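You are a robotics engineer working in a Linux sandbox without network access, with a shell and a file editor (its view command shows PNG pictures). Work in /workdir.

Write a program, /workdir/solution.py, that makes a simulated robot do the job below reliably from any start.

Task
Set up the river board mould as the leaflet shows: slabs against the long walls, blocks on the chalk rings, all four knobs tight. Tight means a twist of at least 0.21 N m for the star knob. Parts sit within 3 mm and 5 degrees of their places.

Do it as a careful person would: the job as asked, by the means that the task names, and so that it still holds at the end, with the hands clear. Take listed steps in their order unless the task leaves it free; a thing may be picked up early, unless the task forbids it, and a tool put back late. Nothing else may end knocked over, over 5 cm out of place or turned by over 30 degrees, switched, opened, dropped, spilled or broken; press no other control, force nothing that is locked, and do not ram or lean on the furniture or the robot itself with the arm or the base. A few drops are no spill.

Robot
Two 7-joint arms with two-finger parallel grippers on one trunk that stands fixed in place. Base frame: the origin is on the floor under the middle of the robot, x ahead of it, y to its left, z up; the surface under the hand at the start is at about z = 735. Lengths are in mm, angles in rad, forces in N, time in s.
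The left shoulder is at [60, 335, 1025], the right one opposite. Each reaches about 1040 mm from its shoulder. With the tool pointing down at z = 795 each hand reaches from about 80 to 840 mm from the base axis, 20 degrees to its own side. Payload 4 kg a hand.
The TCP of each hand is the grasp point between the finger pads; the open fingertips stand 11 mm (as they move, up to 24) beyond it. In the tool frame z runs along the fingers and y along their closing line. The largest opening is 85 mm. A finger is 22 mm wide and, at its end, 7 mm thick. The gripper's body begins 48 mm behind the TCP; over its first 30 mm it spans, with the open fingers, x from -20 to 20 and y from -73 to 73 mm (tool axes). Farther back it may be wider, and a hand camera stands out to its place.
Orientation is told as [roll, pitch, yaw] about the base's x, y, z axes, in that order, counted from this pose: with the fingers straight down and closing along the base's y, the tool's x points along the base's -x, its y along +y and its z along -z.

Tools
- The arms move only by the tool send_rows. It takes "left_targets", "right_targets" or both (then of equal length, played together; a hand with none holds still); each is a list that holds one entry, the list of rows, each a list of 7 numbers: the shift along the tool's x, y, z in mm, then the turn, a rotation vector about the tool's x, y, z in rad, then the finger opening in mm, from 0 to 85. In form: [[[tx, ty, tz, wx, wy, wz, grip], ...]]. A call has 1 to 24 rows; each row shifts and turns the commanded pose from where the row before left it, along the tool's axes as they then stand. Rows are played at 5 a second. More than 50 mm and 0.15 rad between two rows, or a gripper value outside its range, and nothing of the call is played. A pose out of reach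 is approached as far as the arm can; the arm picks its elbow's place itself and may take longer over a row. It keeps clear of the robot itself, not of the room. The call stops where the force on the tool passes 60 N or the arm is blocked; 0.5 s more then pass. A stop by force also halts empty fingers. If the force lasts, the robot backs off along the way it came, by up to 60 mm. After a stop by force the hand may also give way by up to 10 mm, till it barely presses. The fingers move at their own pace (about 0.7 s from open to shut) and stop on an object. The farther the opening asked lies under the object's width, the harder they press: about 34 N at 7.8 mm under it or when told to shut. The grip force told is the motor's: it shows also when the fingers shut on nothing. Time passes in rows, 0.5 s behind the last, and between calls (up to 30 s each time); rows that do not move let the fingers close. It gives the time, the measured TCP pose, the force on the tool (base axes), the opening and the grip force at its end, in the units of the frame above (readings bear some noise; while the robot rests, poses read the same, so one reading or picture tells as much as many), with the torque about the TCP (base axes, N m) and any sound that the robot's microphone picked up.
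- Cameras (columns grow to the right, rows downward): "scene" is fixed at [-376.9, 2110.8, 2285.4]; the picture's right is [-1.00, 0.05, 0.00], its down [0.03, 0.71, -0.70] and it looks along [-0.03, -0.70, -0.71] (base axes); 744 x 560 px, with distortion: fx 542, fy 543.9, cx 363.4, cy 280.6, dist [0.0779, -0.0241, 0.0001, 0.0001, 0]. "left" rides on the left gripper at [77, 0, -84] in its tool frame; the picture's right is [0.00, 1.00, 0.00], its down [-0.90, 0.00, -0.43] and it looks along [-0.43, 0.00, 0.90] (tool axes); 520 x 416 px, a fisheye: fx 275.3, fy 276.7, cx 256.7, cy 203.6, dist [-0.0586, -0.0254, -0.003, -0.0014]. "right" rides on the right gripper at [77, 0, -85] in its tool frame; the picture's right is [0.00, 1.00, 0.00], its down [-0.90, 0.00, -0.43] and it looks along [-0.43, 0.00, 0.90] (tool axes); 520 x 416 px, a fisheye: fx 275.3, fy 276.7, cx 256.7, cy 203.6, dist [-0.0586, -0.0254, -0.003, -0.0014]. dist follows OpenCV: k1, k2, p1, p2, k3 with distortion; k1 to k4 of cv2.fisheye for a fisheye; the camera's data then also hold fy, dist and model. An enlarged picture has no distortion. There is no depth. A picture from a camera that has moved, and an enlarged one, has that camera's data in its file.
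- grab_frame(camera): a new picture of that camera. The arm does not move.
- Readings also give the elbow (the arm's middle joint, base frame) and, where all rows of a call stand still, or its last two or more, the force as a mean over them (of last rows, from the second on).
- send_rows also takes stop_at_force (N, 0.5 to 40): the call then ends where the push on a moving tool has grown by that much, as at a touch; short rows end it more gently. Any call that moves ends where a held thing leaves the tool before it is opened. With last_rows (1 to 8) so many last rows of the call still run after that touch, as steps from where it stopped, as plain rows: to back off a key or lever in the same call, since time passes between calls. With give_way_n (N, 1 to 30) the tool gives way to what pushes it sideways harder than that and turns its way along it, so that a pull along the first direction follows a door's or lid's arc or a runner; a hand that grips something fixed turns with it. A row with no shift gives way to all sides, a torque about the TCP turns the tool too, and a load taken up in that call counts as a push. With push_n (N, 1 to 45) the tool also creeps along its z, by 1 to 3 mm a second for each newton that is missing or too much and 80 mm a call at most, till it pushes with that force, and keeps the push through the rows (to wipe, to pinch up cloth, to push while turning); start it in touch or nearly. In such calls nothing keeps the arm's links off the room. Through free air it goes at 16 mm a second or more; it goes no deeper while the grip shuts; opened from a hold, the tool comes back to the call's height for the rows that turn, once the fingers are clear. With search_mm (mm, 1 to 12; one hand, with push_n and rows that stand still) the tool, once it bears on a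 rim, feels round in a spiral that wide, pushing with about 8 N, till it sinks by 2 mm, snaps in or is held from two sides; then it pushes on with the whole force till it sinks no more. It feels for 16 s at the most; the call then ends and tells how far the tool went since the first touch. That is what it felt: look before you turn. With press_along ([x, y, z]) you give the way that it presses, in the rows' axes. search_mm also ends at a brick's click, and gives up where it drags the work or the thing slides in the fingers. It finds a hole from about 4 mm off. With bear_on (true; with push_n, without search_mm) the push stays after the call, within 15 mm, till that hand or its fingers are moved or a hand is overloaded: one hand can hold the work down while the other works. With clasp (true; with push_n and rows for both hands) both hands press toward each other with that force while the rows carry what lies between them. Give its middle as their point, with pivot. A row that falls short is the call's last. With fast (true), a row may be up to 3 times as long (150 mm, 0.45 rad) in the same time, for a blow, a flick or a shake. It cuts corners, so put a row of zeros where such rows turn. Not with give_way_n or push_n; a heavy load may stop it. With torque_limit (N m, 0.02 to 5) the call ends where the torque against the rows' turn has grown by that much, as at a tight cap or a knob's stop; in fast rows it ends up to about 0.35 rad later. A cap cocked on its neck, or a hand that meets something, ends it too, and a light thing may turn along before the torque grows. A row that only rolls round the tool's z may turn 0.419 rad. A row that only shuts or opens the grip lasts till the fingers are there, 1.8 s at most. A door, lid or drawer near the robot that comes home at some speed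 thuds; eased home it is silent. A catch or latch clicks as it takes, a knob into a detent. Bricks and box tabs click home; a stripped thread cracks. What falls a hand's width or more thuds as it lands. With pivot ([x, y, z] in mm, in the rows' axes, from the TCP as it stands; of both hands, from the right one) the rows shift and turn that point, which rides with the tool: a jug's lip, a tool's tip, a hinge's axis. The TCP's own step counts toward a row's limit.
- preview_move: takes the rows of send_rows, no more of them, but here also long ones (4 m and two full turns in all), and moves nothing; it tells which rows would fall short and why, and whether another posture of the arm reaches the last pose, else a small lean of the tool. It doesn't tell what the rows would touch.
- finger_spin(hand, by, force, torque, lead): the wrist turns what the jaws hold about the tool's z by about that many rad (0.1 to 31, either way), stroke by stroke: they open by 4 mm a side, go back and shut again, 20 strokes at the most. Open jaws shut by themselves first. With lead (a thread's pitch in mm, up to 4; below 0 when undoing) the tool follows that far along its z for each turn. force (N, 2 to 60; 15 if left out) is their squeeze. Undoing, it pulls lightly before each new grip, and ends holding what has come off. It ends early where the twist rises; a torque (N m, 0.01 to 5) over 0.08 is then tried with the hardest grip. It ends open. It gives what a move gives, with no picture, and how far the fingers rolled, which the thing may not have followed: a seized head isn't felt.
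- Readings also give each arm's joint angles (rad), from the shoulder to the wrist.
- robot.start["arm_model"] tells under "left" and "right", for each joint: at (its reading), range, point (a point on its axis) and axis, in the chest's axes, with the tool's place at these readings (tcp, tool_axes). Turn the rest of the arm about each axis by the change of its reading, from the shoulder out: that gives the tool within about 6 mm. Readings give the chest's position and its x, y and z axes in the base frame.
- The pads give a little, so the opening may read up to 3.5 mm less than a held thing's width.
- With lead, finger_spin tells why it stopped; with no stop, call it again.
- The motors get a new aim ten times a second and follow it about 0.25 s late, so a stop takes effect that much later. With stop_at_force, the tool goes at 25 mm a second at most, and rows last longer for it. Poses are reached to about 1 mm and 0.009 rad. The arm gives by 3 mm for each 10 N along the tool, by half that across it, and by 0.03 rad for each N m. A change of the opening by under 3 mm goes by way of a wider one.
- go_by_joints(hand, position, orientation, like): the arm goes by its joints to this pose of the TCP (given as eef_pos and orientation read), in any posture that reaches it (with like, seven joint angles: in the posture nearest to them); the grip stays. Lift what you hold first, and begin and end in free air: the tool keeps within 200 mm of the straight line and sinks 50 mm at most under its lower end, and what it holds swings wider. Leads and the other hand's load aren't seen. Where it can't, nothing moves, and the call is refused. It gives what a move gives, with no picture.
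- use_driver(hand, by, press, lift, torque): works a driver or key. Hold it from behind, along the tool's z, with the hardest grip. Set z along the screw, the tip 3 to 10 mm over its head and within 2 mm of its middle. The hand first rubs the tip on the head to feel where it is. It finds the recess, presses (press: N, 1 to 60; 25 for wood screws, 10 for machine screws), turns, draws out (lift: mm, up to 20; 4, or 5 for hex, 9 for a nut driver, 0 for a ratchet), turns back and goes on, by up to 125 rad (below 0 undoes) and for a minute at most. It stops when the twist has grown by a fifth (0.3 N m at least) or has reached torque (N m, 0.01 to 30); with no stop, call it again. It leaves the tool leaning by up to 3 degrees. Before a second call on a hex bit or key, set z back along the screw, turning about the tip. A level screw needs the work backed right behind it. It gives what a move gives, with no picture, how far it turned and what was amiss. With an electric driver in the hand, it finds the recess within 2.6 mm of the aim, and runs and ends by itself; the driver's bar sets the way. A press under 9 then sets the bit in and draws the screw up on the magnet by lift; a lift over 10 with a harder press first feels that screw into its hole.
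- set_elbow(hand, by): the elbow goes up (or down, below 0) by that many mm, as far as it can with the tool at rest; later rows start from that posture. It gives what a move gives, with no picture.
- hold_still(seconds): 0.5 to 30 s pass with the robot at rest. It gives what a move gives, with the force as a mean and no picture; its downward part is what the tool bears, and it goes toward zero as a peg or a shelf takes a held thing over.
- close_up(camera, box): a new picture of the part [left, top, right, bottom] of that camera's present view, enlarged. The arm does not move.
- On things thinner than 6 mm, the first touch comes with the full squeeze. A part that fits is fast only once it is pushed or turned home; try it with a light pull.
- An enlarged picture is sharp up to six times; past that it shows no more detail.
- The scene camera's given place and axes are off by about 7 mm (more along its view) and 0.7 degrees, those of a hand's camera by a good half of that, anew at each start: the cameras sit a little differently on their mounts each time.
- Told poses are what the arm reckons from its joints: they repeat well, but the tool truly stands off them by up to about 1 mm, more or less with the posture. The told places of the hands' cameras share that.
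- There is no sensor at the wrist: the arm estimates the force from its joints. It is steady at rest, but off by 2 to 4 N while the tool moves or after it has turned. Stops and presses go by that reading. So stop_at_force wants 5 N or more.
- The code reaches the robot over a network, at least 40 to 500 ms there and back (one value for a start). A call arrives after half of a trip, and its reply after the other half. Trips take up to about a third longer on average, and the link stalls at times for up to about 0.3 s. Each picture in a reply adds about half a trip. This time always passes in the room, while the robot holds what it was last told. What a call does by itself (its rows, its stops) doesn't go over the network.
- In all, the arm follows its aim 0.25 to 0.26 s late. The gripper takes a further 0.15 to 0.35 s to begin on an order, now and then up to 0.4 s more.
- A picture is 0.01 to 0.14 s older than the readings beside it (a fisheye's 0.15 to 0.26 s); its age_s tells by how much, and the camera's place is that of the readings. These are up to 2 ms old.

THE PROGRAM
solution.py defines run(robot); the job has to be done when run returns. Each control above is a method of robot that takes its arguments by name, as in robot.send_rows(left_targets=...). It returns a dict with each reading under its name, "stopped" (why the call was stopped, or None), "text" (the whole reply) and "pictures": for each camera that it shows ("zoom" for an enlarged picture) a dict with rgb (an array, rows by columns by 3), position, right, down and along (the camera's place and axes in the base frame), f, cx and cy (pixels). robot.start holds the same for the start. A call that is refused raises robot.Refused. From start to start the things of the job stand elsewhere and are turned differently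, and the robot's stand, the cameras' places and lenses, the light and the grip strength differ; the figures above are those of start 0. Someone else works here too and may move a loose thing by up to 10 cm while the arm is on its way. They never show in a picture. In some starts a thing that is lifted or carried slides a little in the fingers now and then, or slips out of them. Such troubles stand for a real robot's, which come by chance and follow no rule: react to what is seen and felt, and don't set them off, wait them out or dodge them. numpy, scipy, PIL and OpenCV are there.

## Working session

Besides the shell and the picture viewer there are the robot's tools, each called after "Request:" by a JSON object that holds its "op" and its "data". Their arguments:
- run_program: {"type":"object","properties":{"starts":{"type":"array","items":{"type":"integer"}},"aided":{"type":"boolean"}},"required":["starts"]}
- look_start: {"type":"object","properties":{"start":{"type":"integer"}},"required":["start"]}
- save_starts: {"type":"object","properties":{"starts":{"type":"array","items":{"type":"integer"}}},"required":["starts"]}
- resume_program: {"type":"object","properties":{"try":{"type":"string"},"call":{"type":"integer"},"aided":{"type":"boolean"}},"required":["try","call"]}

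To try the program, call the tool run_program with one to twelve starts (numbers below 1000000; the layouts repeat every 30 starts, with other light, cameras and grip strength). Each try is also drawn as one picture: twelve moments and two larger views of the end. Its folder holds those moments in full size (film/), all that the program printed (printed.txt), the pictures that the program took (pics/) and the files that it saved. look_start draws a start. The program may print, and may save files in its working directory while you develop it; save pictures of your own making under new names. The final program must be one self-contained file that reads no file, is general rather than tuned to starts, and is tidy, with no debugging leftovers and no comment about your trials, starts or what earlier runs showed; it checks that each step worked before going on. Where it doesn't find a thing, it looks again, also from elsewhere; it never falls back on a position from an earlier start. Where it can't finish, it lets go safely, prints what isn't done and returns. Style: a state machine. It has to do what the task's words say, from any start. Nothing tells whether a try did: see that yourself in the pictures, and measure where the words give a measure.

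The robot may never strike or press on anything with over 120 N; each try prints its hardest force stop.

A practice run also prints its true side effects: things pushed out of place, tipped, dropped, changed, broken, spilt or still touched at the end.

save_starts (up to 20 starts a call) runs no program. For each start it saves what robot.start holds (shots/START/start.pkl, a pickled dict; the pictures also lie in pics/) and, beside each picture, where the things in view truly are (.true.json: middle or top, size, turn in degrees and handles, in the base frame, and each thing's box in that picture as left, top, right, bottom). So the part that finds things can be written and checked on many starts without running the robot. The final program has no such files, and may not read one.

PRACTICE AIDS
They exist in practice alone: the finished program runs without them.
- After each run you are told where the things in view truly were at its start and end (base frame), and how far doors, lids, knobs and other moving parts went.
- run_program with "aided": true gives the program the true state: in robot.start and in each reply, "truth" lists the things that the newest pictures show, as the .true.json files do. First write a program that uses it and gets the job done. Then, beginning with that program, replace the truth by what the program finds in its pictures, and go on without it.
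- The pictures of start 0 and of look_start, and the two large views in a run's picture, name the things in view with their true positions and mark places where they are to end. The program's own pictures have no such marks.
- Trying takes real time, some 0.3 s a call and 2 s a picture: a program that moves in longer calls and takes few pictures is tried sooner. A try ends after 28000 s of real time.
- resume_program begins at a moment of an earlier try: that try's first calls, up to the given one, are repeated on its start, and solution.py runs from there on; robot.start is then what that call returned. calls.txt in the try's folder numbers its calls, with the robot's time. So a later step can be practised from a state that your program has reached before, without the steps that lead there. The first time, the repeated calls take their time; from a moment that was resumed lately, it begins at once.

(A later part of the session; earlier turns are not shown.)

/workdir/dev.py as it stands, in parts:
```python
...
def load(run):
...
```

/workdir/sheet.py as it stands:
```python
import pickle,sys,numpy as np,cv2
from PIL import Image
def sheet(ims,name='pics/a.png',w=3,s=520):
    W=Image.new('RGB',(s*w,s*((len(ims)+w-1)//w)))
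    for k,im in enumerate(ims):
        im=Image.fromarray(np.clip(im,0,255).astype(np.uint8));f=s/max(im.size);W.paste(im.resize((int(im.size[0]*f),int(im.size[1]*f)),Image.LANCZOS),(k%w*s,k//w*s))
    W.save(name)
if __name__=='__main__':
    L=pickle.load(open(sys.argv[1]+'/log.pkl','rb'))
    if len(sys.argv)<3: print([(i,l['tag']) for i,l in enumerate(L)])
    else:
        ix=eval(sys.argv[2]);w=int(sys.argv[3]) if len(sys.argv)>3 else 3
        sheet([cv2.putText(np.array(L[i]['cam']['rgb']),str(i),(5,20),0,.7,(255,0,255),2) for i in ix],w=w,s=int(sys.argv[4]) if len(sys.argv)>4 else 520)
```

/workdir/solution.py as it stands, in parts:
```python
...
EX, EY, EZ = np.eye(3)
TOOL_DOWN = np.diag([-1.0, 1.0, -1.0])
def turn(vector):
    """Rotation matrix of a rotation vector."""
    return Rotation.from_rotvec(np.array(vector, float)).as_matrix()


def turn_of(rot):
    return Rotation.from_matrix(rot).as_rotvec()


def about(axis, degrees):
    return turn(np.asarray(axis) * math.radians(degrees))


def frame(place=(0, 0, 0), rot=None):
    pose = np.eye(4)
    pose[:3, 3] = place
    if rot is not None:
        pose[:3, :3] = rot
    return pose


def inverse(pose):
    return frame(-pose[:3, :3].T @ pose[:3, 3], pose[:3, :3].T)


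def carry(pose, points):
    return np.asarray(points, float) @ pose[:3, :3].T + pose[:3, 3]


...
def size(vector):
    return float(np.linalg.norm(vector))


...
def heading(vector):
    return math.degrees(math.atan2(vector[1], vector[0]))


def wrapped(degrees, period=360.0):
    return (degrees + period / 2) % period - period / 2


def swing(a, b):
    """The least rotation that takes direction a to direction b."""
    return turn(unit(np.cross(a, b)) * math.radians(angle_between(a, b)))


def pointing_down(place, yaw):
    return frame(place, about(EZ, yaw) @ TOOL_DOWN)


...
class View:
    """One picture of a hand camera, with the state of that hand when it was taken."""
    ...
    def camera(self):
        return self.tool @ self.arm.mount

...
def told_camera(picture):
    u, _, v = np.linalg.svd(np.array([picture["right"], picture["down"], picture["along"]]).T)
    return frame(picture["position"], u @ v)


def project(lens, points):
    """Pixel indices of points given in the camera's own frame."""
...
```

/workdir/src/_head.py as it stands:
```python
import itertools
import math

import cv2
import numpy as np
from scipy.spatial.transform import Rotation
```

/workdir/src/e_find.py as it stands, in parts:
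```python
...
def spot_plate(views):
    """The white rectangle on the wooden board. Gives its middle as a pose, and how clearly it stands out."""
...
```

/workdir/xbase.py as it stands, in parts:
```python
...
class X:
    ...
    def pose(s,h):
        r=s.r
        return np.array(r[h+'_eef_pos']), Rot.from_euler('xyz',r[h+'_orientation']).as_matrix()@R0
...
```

```bash
cd /workdir && cat > src/f_arm.py <<'E'
# ---------------------------------------------------------------- the arms

class Setback(Exception):
    """A step did not go as planned."""


class Arm:
    """One arm with its gripper and camera. It keeps both the measured pose (tool) and the commanded one (aim)."""

    def __init__(self, robot, side):
        self.robot, self.side, self.sign = robot, side, 1 if side == "left" else -1
        self.shoulder = np.array([60.0, 335.0 * self.sign, 1025.0])
        self.read(robot.start)
        self.aim, self.opening = self.tool, min(85.0, self.gap)
        picture = robot.start["pictures"][side]
        self.lens = {k: v for k, v in picture.items() if k != "rgb"}
        self.mount = self.told_mount = inverse(self.tool) @ told_camera(picture)

    def read(self, reply):
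        rot = Rotation.from_euler("xyz", reply[self.side + "_orientation"]).as_matrix()
        self.tool = frame(reply[self.side + "_eef_pos"], rot @ TOOL_DOWN)
        self.gap = reply[self.side + "_finger_gap"]
        self.force = np.array(reply[self.side + "_force"])
        self.roll = reply[self.side + "_joint angles"][6]
        self.reply = reply

    def rows_along(self, poses):
        steps = [inverse(a) @ b for a, b in zip([self.aim] + poses, poses)]
        return [[*step[:3, 3].tolist(), *turn_of(step[:3, :3]).tolist(), float(self.opening)] for step in steps]

    def play(self, poses, **options):
        """Run through the poses, a row each. False if the arm was stopped or fell short."""
        for first in range(0, len(poses), 24):
            batch = poses[first:first + 24]
            self.read(self.robot.send_rows(**{self.side + "_targets": [self.rows_along(batch)]}, **options))
            short = "out of reach" in self.reply["text"]
            if short or "push_n" in options or "give_way_n" in options:
                self.aim = self.tool
            elif self.reply["stopped"]:
                self.aim = nearest_on([self.aim] + batch, self.tool)
            else:
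                self.aim = batch[-1]
            if short or self.reply["stopped"]:
                return False
        return True

    def middle_yaw(self, place):
        """The yaw at which the wrist's last joint stands in the middle of its range."""
        return heading(place - self.shoulder) + 165.0 * self.sign

    def yaw_and_lean(self, pose):
        yaw = heading(-swing(pose[:3, 2], -EZ) @ pose[:3, 0])
        middle = self.middle_yaw(pose[:3, 3])
        return middle + wrapped(yaw - middle), turn_of((about(EZ, yaw) @ TOOL_DOWN).T @ pose[:3, :3])

    def way(self, start, goal, step):
        """Poses along a straight line, turning the way that the wrist allows, eased at both ends."""
        (yaw_a, lean_a), (yaw_b, lean_b) = self.yaw_and_lean(start), self.yaw_and_lean(goal)
        swept = math.hypot(math.radians(yaw_b - yaw_a), size(lean_b - lean_a))
        swept += 0.5 * math.radians(abs(yaw_b - yaw_a)) * max(size(lean_a), size(lean_b))
        count = int(max(size(goal[:3, 3] - start[:3, 3]) / step, swept / 0.143)) + 1
        speeds = np.r_[0.5, np.ones(count - 1), 0.5] if count > 1 else np.ones(1)
        return [frame(start[:3, 3] + u * (goal[:3, 3] - start[:3, 3]),
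                      about(EZ, yaw_a + u * (yaw_b - yaw_a)) @ TOOL_DOWN @ turn(lean_a + u * (lean_b - lean_a)))
                for u in np.cumsum(speeds) / speeds.sum()]

    def move(self, *goals, step=46.0, rest=0, **options):
        poses = [self.aim]
        for goal in goals:
            poses += self.way(poses[-1], goal, step)
        return self.play(poses[1:] + poses[-1:] * rest, **options)

    def wait(self, rows=2):
        return self.play([self.aim] * rows)

    def grip(self, opening, rest=0):
        self.opening = float(np.clip(opening, 0, 85))
        self.wait(1 + rest)

    def look(self, at=None, radius=None):
        """A new picture, enlarged round a place where that shows it better."""
        if at is not None:
            point = carry(inverse(self.tool @ self.mount), at)
            middle, half = project(self.lens, point), max(44.0, self.lens["f"] * math.atan2(radius, size(point)))
            low, high = np.maximum(middle - half, 0), np.minimum(middle + half, (520, 416))
            if half < 170 and (high - low).min() > half:
                reply = self.robot.close_up(camera=self.side, box=[int(v) for v in (*low, *high)])
                return View(reply["pictures"]["zoom"], self)
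        return View(self.robot.grab_frame(camera=self.side)["pictures"][self.side], self)


def nearest_on(poses, tool):
    """The pose on a path that comes nearest to the tool's."""
    best = (math.inf, tool)
    for a, b in zip(poses, poses[1:]):
        way = np.r_[b[:3, 3] - a[:3, 3], 100 * turn_of(b[:3, :3] @ a[:3, :3].T)]
        gone = np.r_[tool[:3, 3] - a[:3, 3], 100 * turn_of(tool[:3, :3] @ a[:3, :3].T)]
        part = way * np.clip(gone @ way / (way @ way + 1e-9), 0, 1)
        if size(gone - part) < best[0]:
            best = (size(gone - part), frame(a[:3, 3] + part[:3], turn(part[3:] / 100) @ a[:3, :3]))
    return best[1]


E
cat > trace.py <<'E'


# ---- development tracing
import pickle, time
np.set_printoptions(precision=2, suppress=True, linewidth=220)
_OUT = open('out.txt', 'w'); _LOG = open('log.pks', 'wb'); _N = [0, 0]
def say(*a): print(*a, file=_OUT, flush=True)
def pz(p): return 'None' if p is None else f"{p[:3,3]} yaw {heading(p[:3,0]):.1f} up {p[:3,2]*100}"
def dump(kind, **kw): pickle.dump(dict(kind=kind, call=_N[0], **kw), _LOG); _LOG.flush()
import sys
def _who():
    f = sys._getframe(2); n = []
    while f and len(n) < 3:
        if f.f_code.co_name not in ('play', 'move', 'wait', '_read', 'read', '_vinit', 'look', '<listcomp>'): n.append(f.f_code.co_name)
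        f = f.f_back
    return '<'.join(n)
_read0 = Arm.read
def _read(s, r):
    _read0(s, r); h = s.side
    extra = [l for l in r.get('text', '').split('\n') if l and not l.startswith(('time', 'left_', 'right_', 'chest', 'left joints', 'right joints'))]
    say(' #%d' % _N[0], r['time'], _who(), h[0], r[h+'_eef_pos'], r[h+'_orientation'], 'F', r[h+'_force'], 'M', r[h+'_moment'], 'gap', r[h+'_finger_gap'], r[h+'_grasp_force'], 'q7', r[h+'_joint angles'][6], r.get('stopped') or '', ' | '.join(extra)[:330] if _N[0] else '')
Arm.read = _read
_vinit0 = View.__init__
def _vinit(s, picture, arm):
    _vinit0(s, picture, arm); s.number = _N[1]; _N[1] += 1
    dump('view', cam=picture, hand=arm.side, gap=arm.gap, told_mount=arm.told_mount, mount=arm.mount, tag=_who())
    say(' view', s.number, _who(), arm.side[0], picture.get('model', 'zoom'))
View.__init__ = _vinit
class _Robot:
    def __init__(s, r): s.r = r; s.start = r.start; s.Refused = r.Refused
    def __getattr__(s, n):
        def f(**kw):
            _N[0] += 1
            return getattr(s.r, n)(**kw)
        return f
_run0 = run
def run(robot):
    t = time.time()
    try: _run0(_Robot(robot))
    except BaseException:
        import traceback; say(traceback.format_exc()); print(traceback.format_exc()[-300:])
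    print('real %.0f-%.0f cpu %.0f calls %d pics %d' % (t % 1e5, time.time() % 1e5, time.process_time(), _N[0], _N[1]))
E
cat > build.py <<'E'
import glob,sys
s=''.join(open(f).read() for f in ['/workdir/src/_head.py']+sorted(glob.glob('/workdir/src/[a-z]*.py')))
for a in sys.argv[1:]: s+=open(a).read()
open('/workdir/solution.py','w').write(s.rstrip()+'\n');compile(s,'s','exec');print(len(s.split('\n')),'lines')
E
cat > x5.py <<'E'
def run(robot):
    arms=[Arm(robot,s) for s in('left','right')]
    V=[View(robot.start['pictures'][a.side],a) for a in arms]
    p,q=spot_plate(V);c=p[:3,3]*[1,1,0];say(pz(p),q)
    def park(a): a.move(pointing_down([320,470*a.sign,1060],20*a.sign))
    park(arms[1])
    for a in arms:
        s=a.sign
        for x,y,z,yaw in [(-190,290,990,0),(0,290,990,0),(-70,350,990,90),(-190,60,990,0),(-20,0,930,0),(-20,0,930,90),(-70,-20,930,180),(-20,0,930,270),(-70,200,990,270)]:
            a.move(pointing_down(c+[x,y*s-20,z],yaw*s),rest=3);a.look()
            if z<950: a.look(c+[0,0,790],110)
        park(a)
E
python build.py x5.py trace.py
```

```text
618 lines
```

Request:
{"op": "run_program", "data": {"starts": [1,19,27]}}

```text
start 1: the program ran to its end; ended at 79 s after 49 calls; force stops 0; side effects: none; picture: runs/009_start1/film.png
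truly, at the start (base frame, mm): long mould wall middle [490.0, 175.0, 773.0], turned -180.0 degrees; short mould wall middle [360.0, 334.0, 773.0], turned -96.0 degrees; live-edge walnut slab middle [510.0, -232.0, 764.0], turned 0.0 degrees; clamp bar middle [552.0, 331.0, 758.0], turned 161.0 degrees; long mould wall middle [490.0, 225.0, 773.0], turned -180.0 degrees; short mould wall middle [551.0, 273.0, 773.0], turned 0.0 degrees; live-edge walnut slab middle [510.0, -312.0, 764.0], turned 0.0 degrees; clamp bar middle [510.0, -381.0, 758.0], turned 0.0 degrees; hold-down block middle [402.0, 116.0, 762.0], turned -39.0 degrees; hold-down block middle [400.0, 42.0, 762.0], turned -90.0 degrees; hold-down block middle [374.0, -15.0, 762.0], turned -1.0 degrees; hold-down block middle [400.0, -74.0, 762.0], turned -90.0 degrees; round spirit level middle [348.0, -173.0, 760.0], turned 32.0 degrees; star knob middle [317.0, 134.0, 763.0], turned 66.0 degrees; star knob middle [289.0, 1.0, 749.0], turned 110.0 degrees; star knob middle [313.0, -45.0, 763.0], turned 76.0 degrees
truly, at the end (base frame, mm): long mould wall middle [490.0, 175.0, 773.0], turned -180.0 degrees; short mould wall middle [360.0, 334.0, 773.0], turned -96.0 degrees; live-edge walnut slab middle [510.0, -232.0, 764.0], turned 0.0 degrees; clamp bar middle [552.0, 331.0, 758.0], turned 161.0 degrees; long mould wall middle [490.0, 225.0, 773.0], turned -180.0 degrees; short mould wall middle [551.0, 273.0, 773.0], turned 0.0 degrees; live-edge walnut slab middle [510.0, -312.0, 764.0], turned 0.0 degrees; clamp bar middle [510.0, -381.0, 758.0], turned 0.0 degrees; hold-down block middle [402.0, 116.0, 762.0], turned -39.0 degrees; hold-down block middle [400.0, 42.0, 762.0], turned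 -90.0 degrees; hold-down block middle [374.0, -15.0, 762.0], turned -1.0 degrees; hold-down block middle [400.0, -74.0, 762.0], turned -90.0 degrees; round spirit level middle [348.0, -173.0, 760.0], turned 32.0 degrees; star knob middle [317.0, 134.0, 763.0], turned 66.0 degrees; star knob middle [289.0, 1.0, 749.0], turned 110.0 degrees; star knob middle [313.0, -45.0, 763.0], turned 76.0 degrees
real 10184-10283 cpu 2 calls 49 pics 28

start 19: the program ran to its end; ended at 96 s after 49 calls; force stops 0; side effects: none; picture: runs/009_start19/film.png
truly, at the start (base frame, mm): long mould wall middle [490.0, 175.0, 773.0], turned -180.0 degrees; short mould wall middle [443.0, 315.0, 773.0], turned -107.0 degrees; live-edge walnut slab middle [510.0, -232.0, 764.0], turned 0.0 degrees; clamp bar middle [625.0, 330.0, 758.0], turned -165.0 degrees; long mould wall middle [490.0, 225.0, 773.0], turned -180.0 degrees; short mould wall middle [551.0, 273.0, 773.0], turned 0.0 degrees; live-edge walnut slab middle [562.0, -326.0, 764.0], turned 179.0 degrees; clamp bar middle [412.0, -388.0, 758.0], turned 173.0 degrees; hold-down block middle [395.0, 86.0, 762.0], turned 34.0 degrees; hold-down block middle [400.0, 42.0, 762.0], turned -90.0 degrees; hold-down block middle [398.0, 4.0, 762.0], turned 80.0 degrees; hold-down block middle [400.0, -74.0, 762.0], turned -90.0 degrees; round spirit level middle [287.0, -228.0, 751.0], turned 86.0 degrees; star knob middle [334.0, 146.0, 763.0], turned -175.0 degrees; star knob middle [323.0, 45.0, 763.0], turned 66.0 degrees; star knob middle [338.0, -37.0, 763.0], turned -90.0 degrees
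truly, at the end (base frame, mm): long mould wall middle [490.0, 175.0, 773.0], turned -180.0 degrees; short mould wall middle [443.0, 315.0, 773.0], turned -107.0 degrees; live-edge walnut slab middle [510.0, -232.0, 764.0], turned 0.0 degrees; clamp bar middle [625.0, 330.0, 758.0], turned -165.0 degrees; long mould wall middle [490.0, 225.0, 773.0], turned -180.0 degrees; short mould wall middle [551.0, 273.0, 773.0], turned 0.0 degrees; live-edge walnut slab middle [562.0, -326.0, 764.0], turned 179.0 degrees; clamp bar middle [412.0, -388.0, 758.0], turned 173.0 degrees; hold-down block middle [395.0, 86.0, 762.0], turned 34.0 degrees; hold-down block middle [400.0, 42.0, 762.0], turned -90.0 degrees; hold-down block middle [398.0, 4.0, 762.0], turned 80.0 degrees; hold-down block middle [400.0, -74.0, 762.0], turned -90.0 degrees; round spirit level middle [287.0, -228.0, 751.0], turned 86.0 degrees; star knob middle [334.0, 146.0, 763.0], turned -175.0 degrees; star knob middle [323.0, 45.0, 763.0], turned 66.0 degrees; star knob middle [338.0, -37.0, 763.0], turned -90.0 degrees
real 10185-10306 cpu 2 calls 49 pics 28

start 27: the program ran to its end; ended at 83 s after 49 calls; force stops 0; side effects: none; picture: runs/009_start27/film.png
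truly, at the start (base frame, mm): long mould wall middle [440.0, 125.0, 773.0], turned -180.0 degrees; short mould wall middle [348.0, 271.0, 773.0], turned 95.0 degrees; live-edge walnut slab middle [460.0, -282.0, 764.0], turned 0.0 degrees; clamp bar middle [554.0, 317.0, 740.0], turned 179.0 degrees; long mould wall middle [440.0, 175.0, 773.0], turned -180.0 degrees; short mould wall middle [552.0, 224.0, 773.0], turned 163.0 degrees; live-edge walnut slab middle [460.0, -362.0, 764.0], turned 0.0 degrees; clamp bar middle [434.0, -433.0, 758.0], turned -1.0 degrees; hold-down block middle [366.0, 58.0, 762.0], turned -25.0 degrees; hold-down block middle [350.0, -8.0, 762.0], turned -90.0 degrees; hold-down block middle [332.0, -55.0, 762.0], turned 131.0 degrees; hold-down block middle [360.0, -127.0, 762.0], turned -44.0 degrees; round spirit level middle [317.0, -251.0, 760.0], turned -91.0 degrees; star knob middle [288.0, 45.0, 763.0], turned -90.0 degrees; star knob middle [270.0, -13.0, 763.0], turned -170.0 degrees; star knob middle [288.0, -87.0, 763.0], turned -90.0 degrees
truly, at the end (base frame, mm): long mould wall middle [440.0, 125.0, 773.0], turned -180.0 degrees; short mould wall middle [348.0, 271.0, 773.0], turned 95.0 degrees; live-edge walnut slab middle [460.0, -282.0, 764.0], turned 0.0 degrees; clamp bar middle [554.0, 317.0, 740.0], turned 179.0 degrees; long mould wall middle [440.0, 175.0, 773.0], turned -180.0 degrees; short mould wall middle [552.0, 224.0, 773.0], turned 163.0 degrees; live-edge walnut slab middle [460.0, -362.0, 764.0], turned 0.0 degrees; clamp bar middle [434.0, -433.0, 758.0], turned -1.0 degrees; hold-down block middle [366.0, 58.0, 762.0], turned -25.0 degrees; hold-down block middle [350.0, -8.0, 762.0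], turned -90.0 degrees; hold-down block middle [332.0, -55.0, 762.0], turned 131.0 degrees; hold-down block middle [360.0, -127.0, 762.0], turned -44.0 degrees; round spirit level middle [317.0, -251.0, 760.0], turned -91.0 degrees; star knob middle [288.0, 45.0, 763.0], turned -90.0 degrees; star knob middle [270.0, -13.0, 763.0], turned -170.0 degrees; star knob middle [288.0, -87.0, 763.0], turned -90.0 degrees
real 10188-10299 cpu 1 calls 49 pics 28
```

```bash
cd /workdir && cat >> dev.py <<'E'
def records(run):
    out=[]
    with open(f'/workdir/runs/{run}/log.pks','rb') as f:
        while True:
            try: out.append(pickle.load(f))
            except Exception: return out
def loadv(run,told=False):
    arms={};V=[]
    for l in records(run):
        if l['kind']!='view': continue
        a=arms.setdefault(l['hand'],types.SimpleNamespace(told_mount=l['told_mount'],side=l['hand']))
        a.mount=l['told_mount'].copy() if told else l['mount'];a.gap=l['gap'];v=View(l['cam'],a);v.tag=l['tag'];v.log=l;v.number=len(V);V.append(v)
    return V,arms
def lab(im,t): return cv2.putText(np.ascontiguousarray(np.clip(im,0,255).astype(np.uint8)),str(t),(5,22),0,.7,(255,0,255),2)
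E
cat > sh.py <<'E'
from dev import *
R=[l for l in records(sys.argv[1]) if l['kind']=='view']
ix=eval(sys.argv[2]);w=int(sys.argv[3]) if len(sys.argv)>3 else 3
sheet([lab(R[i]['cam']['rgb'],i) for i in ix],w=w,s=int(sys.argv[4]) if len(sys.argv)>4 else 500)
E
ls runs/009_start1; cut -c1-250 runs/009_start1/out.txt | head -30; python sh.py 009_start1 "[2,3,4,5,6,7,8,10,11,14,15,16,17,18,23,27]" 4 460
```

```text
calls.txt
film
film.png
log.pks
out.txt
pics
printed.txt
solution.py
 #0 0.0 __init__<run<run l [517.4, 166.2, 1030.6] [0.0, 0.0, 0.0] F [0.0, 0.0, 0.0] M [0.0, 0.0, 0.0] gap 85.2 0.0 q7 2.555  
 #0 0.0 __init__<run<run r [477.7, -259.0, 1045.6] [0.002, 0.0, 0.0] F [0.0, 0.0, 0.0] M [0.0, 0.0, 0.0] gap 85.2 0.0 q7 2.447  
 view 0 run<run<<module> l fisheye
 view 1 run<run<<module> r fisheye
[530. -25. 769.] yaw 0.0 up [  0.   0. 100.] 0.4038671553134918
 #1 2.6 park<run<run r [319.5, -469.8, 1059.4] [0.002, -0.003, -0.353] F [0.0, 0.0, 0.3] M [-0.13, -0.04, -0.16] gap 85.2 0.1 q7 2.639  
 #2 5.0 run<run<<module> l [340.3, 244.8, 990.1] [0.0, 0.0, 0.0] F [1.3, 0.7, 0.3] M [-0.18, 0.17, 0.01] gap 85.2 0.0 q7 2.8  
 view 2 run<run<<module> l fisheye
 #4 7.6 run<run<<module> l [530.5, 245.4, 989.3] [0.0, 0.0, 0.0] F [-0.8, 0.5, -0.7] M [-0.27, -0.21, 0.01] gap 85.2 0.1 q7 2.709  
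 view 3 run<run<<module> l fisheye
 #6 11.3 run<run<<module> l [459.3, 304.7, 990.1] [0.0, 0.0, 1.574] F [-0.6, -1.2, 0.7] M [0.35, -0.18, 0.02] gap 85.2 0.0 q7 1.421  
 view 4 run<run<<module> l fisheye
 #8 15.1 run<run<<module> l [339.5, 14.8, 990.1] [-0.001, 0.003, 0.002] F [1.0, 1.4, -0.3] M [-0.2, 0.19, -0.07] gap 85.2 0.0 q7 2.016  
 view 5 run<run<<module> l fisheye
 #10 17.6 run<run<<module> l [510.0, -44.7, 929.8] [-0.001, 0.003, 0.004] F [0.6, 1.3, -0.3] M [-0.24, 0.0, 0.03] gap 85.2 0.0 q7 2.164  
 view 6 run<run<<module> l fisheye
 view 7 run<run<<module> l zoom
 #13 21.5 run<run<<module> l [509.6, -44.9, 930.1] [0.001, 0.002, 1.565] F [-0.4, -0.5, 2.9] M [0.25, -0.11, 0.12] gap 85.2 0.0 q7 0.764  
 view 8 run<run<<module> l fisheye
 view 9 run<run<<module> l zoom
 #16 25.4 run<run<<module> l [459.5, -65.0, 929.9] [0.003, -0.002, 3.14] F [1.6, -0.8, 1.5] M [0.36, 0.21, 0.16] gap 85.2 0.0 q7 -0.709  
 view 10 run<run<<module> l fisheye
 view 11 run<run<<module> l zoom
 #19 29.3 run<run<<module> l [509.9, -44.4, 930.3] [0.002, -0.002, -1.574] F [-0.4, 0.7, 0.5] M [-0.02, -0.18, 0.11] gap 85.2 0.0 q7 -2.032  
 view 12 run<run<<module> l fisheye
 view 13 run<run<<module> l zoom
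 #22 32.0 run<run<<module> l [459.7, 155.2, 989.7] [0.004, -0.002, -1.574] F [1.3, -0.8, 1.1] M [0.28, 0.09, -0.02] gap 85.2 0.0 q7 -1.766  
 view 14 run<run<<module> l fisheye
 #24 37.5 park<run<run l [353.1, 393.5, 1044.2] [0.0, 0.0, 1.403] F [1.3, -0.7, 2.4] M [0.24, 0.05, 0.16] gap 85.2 0.1 q7 1.951  
 #25 40.8 park<run<run l [319.7, 469.8, 1060.7] [-0.002, -0.001, 0.346] F [0.9, 1.7, 0.6] M [-0.2, 0.11, -0.05] gap 85.2 0.0 q7 3.056  
```

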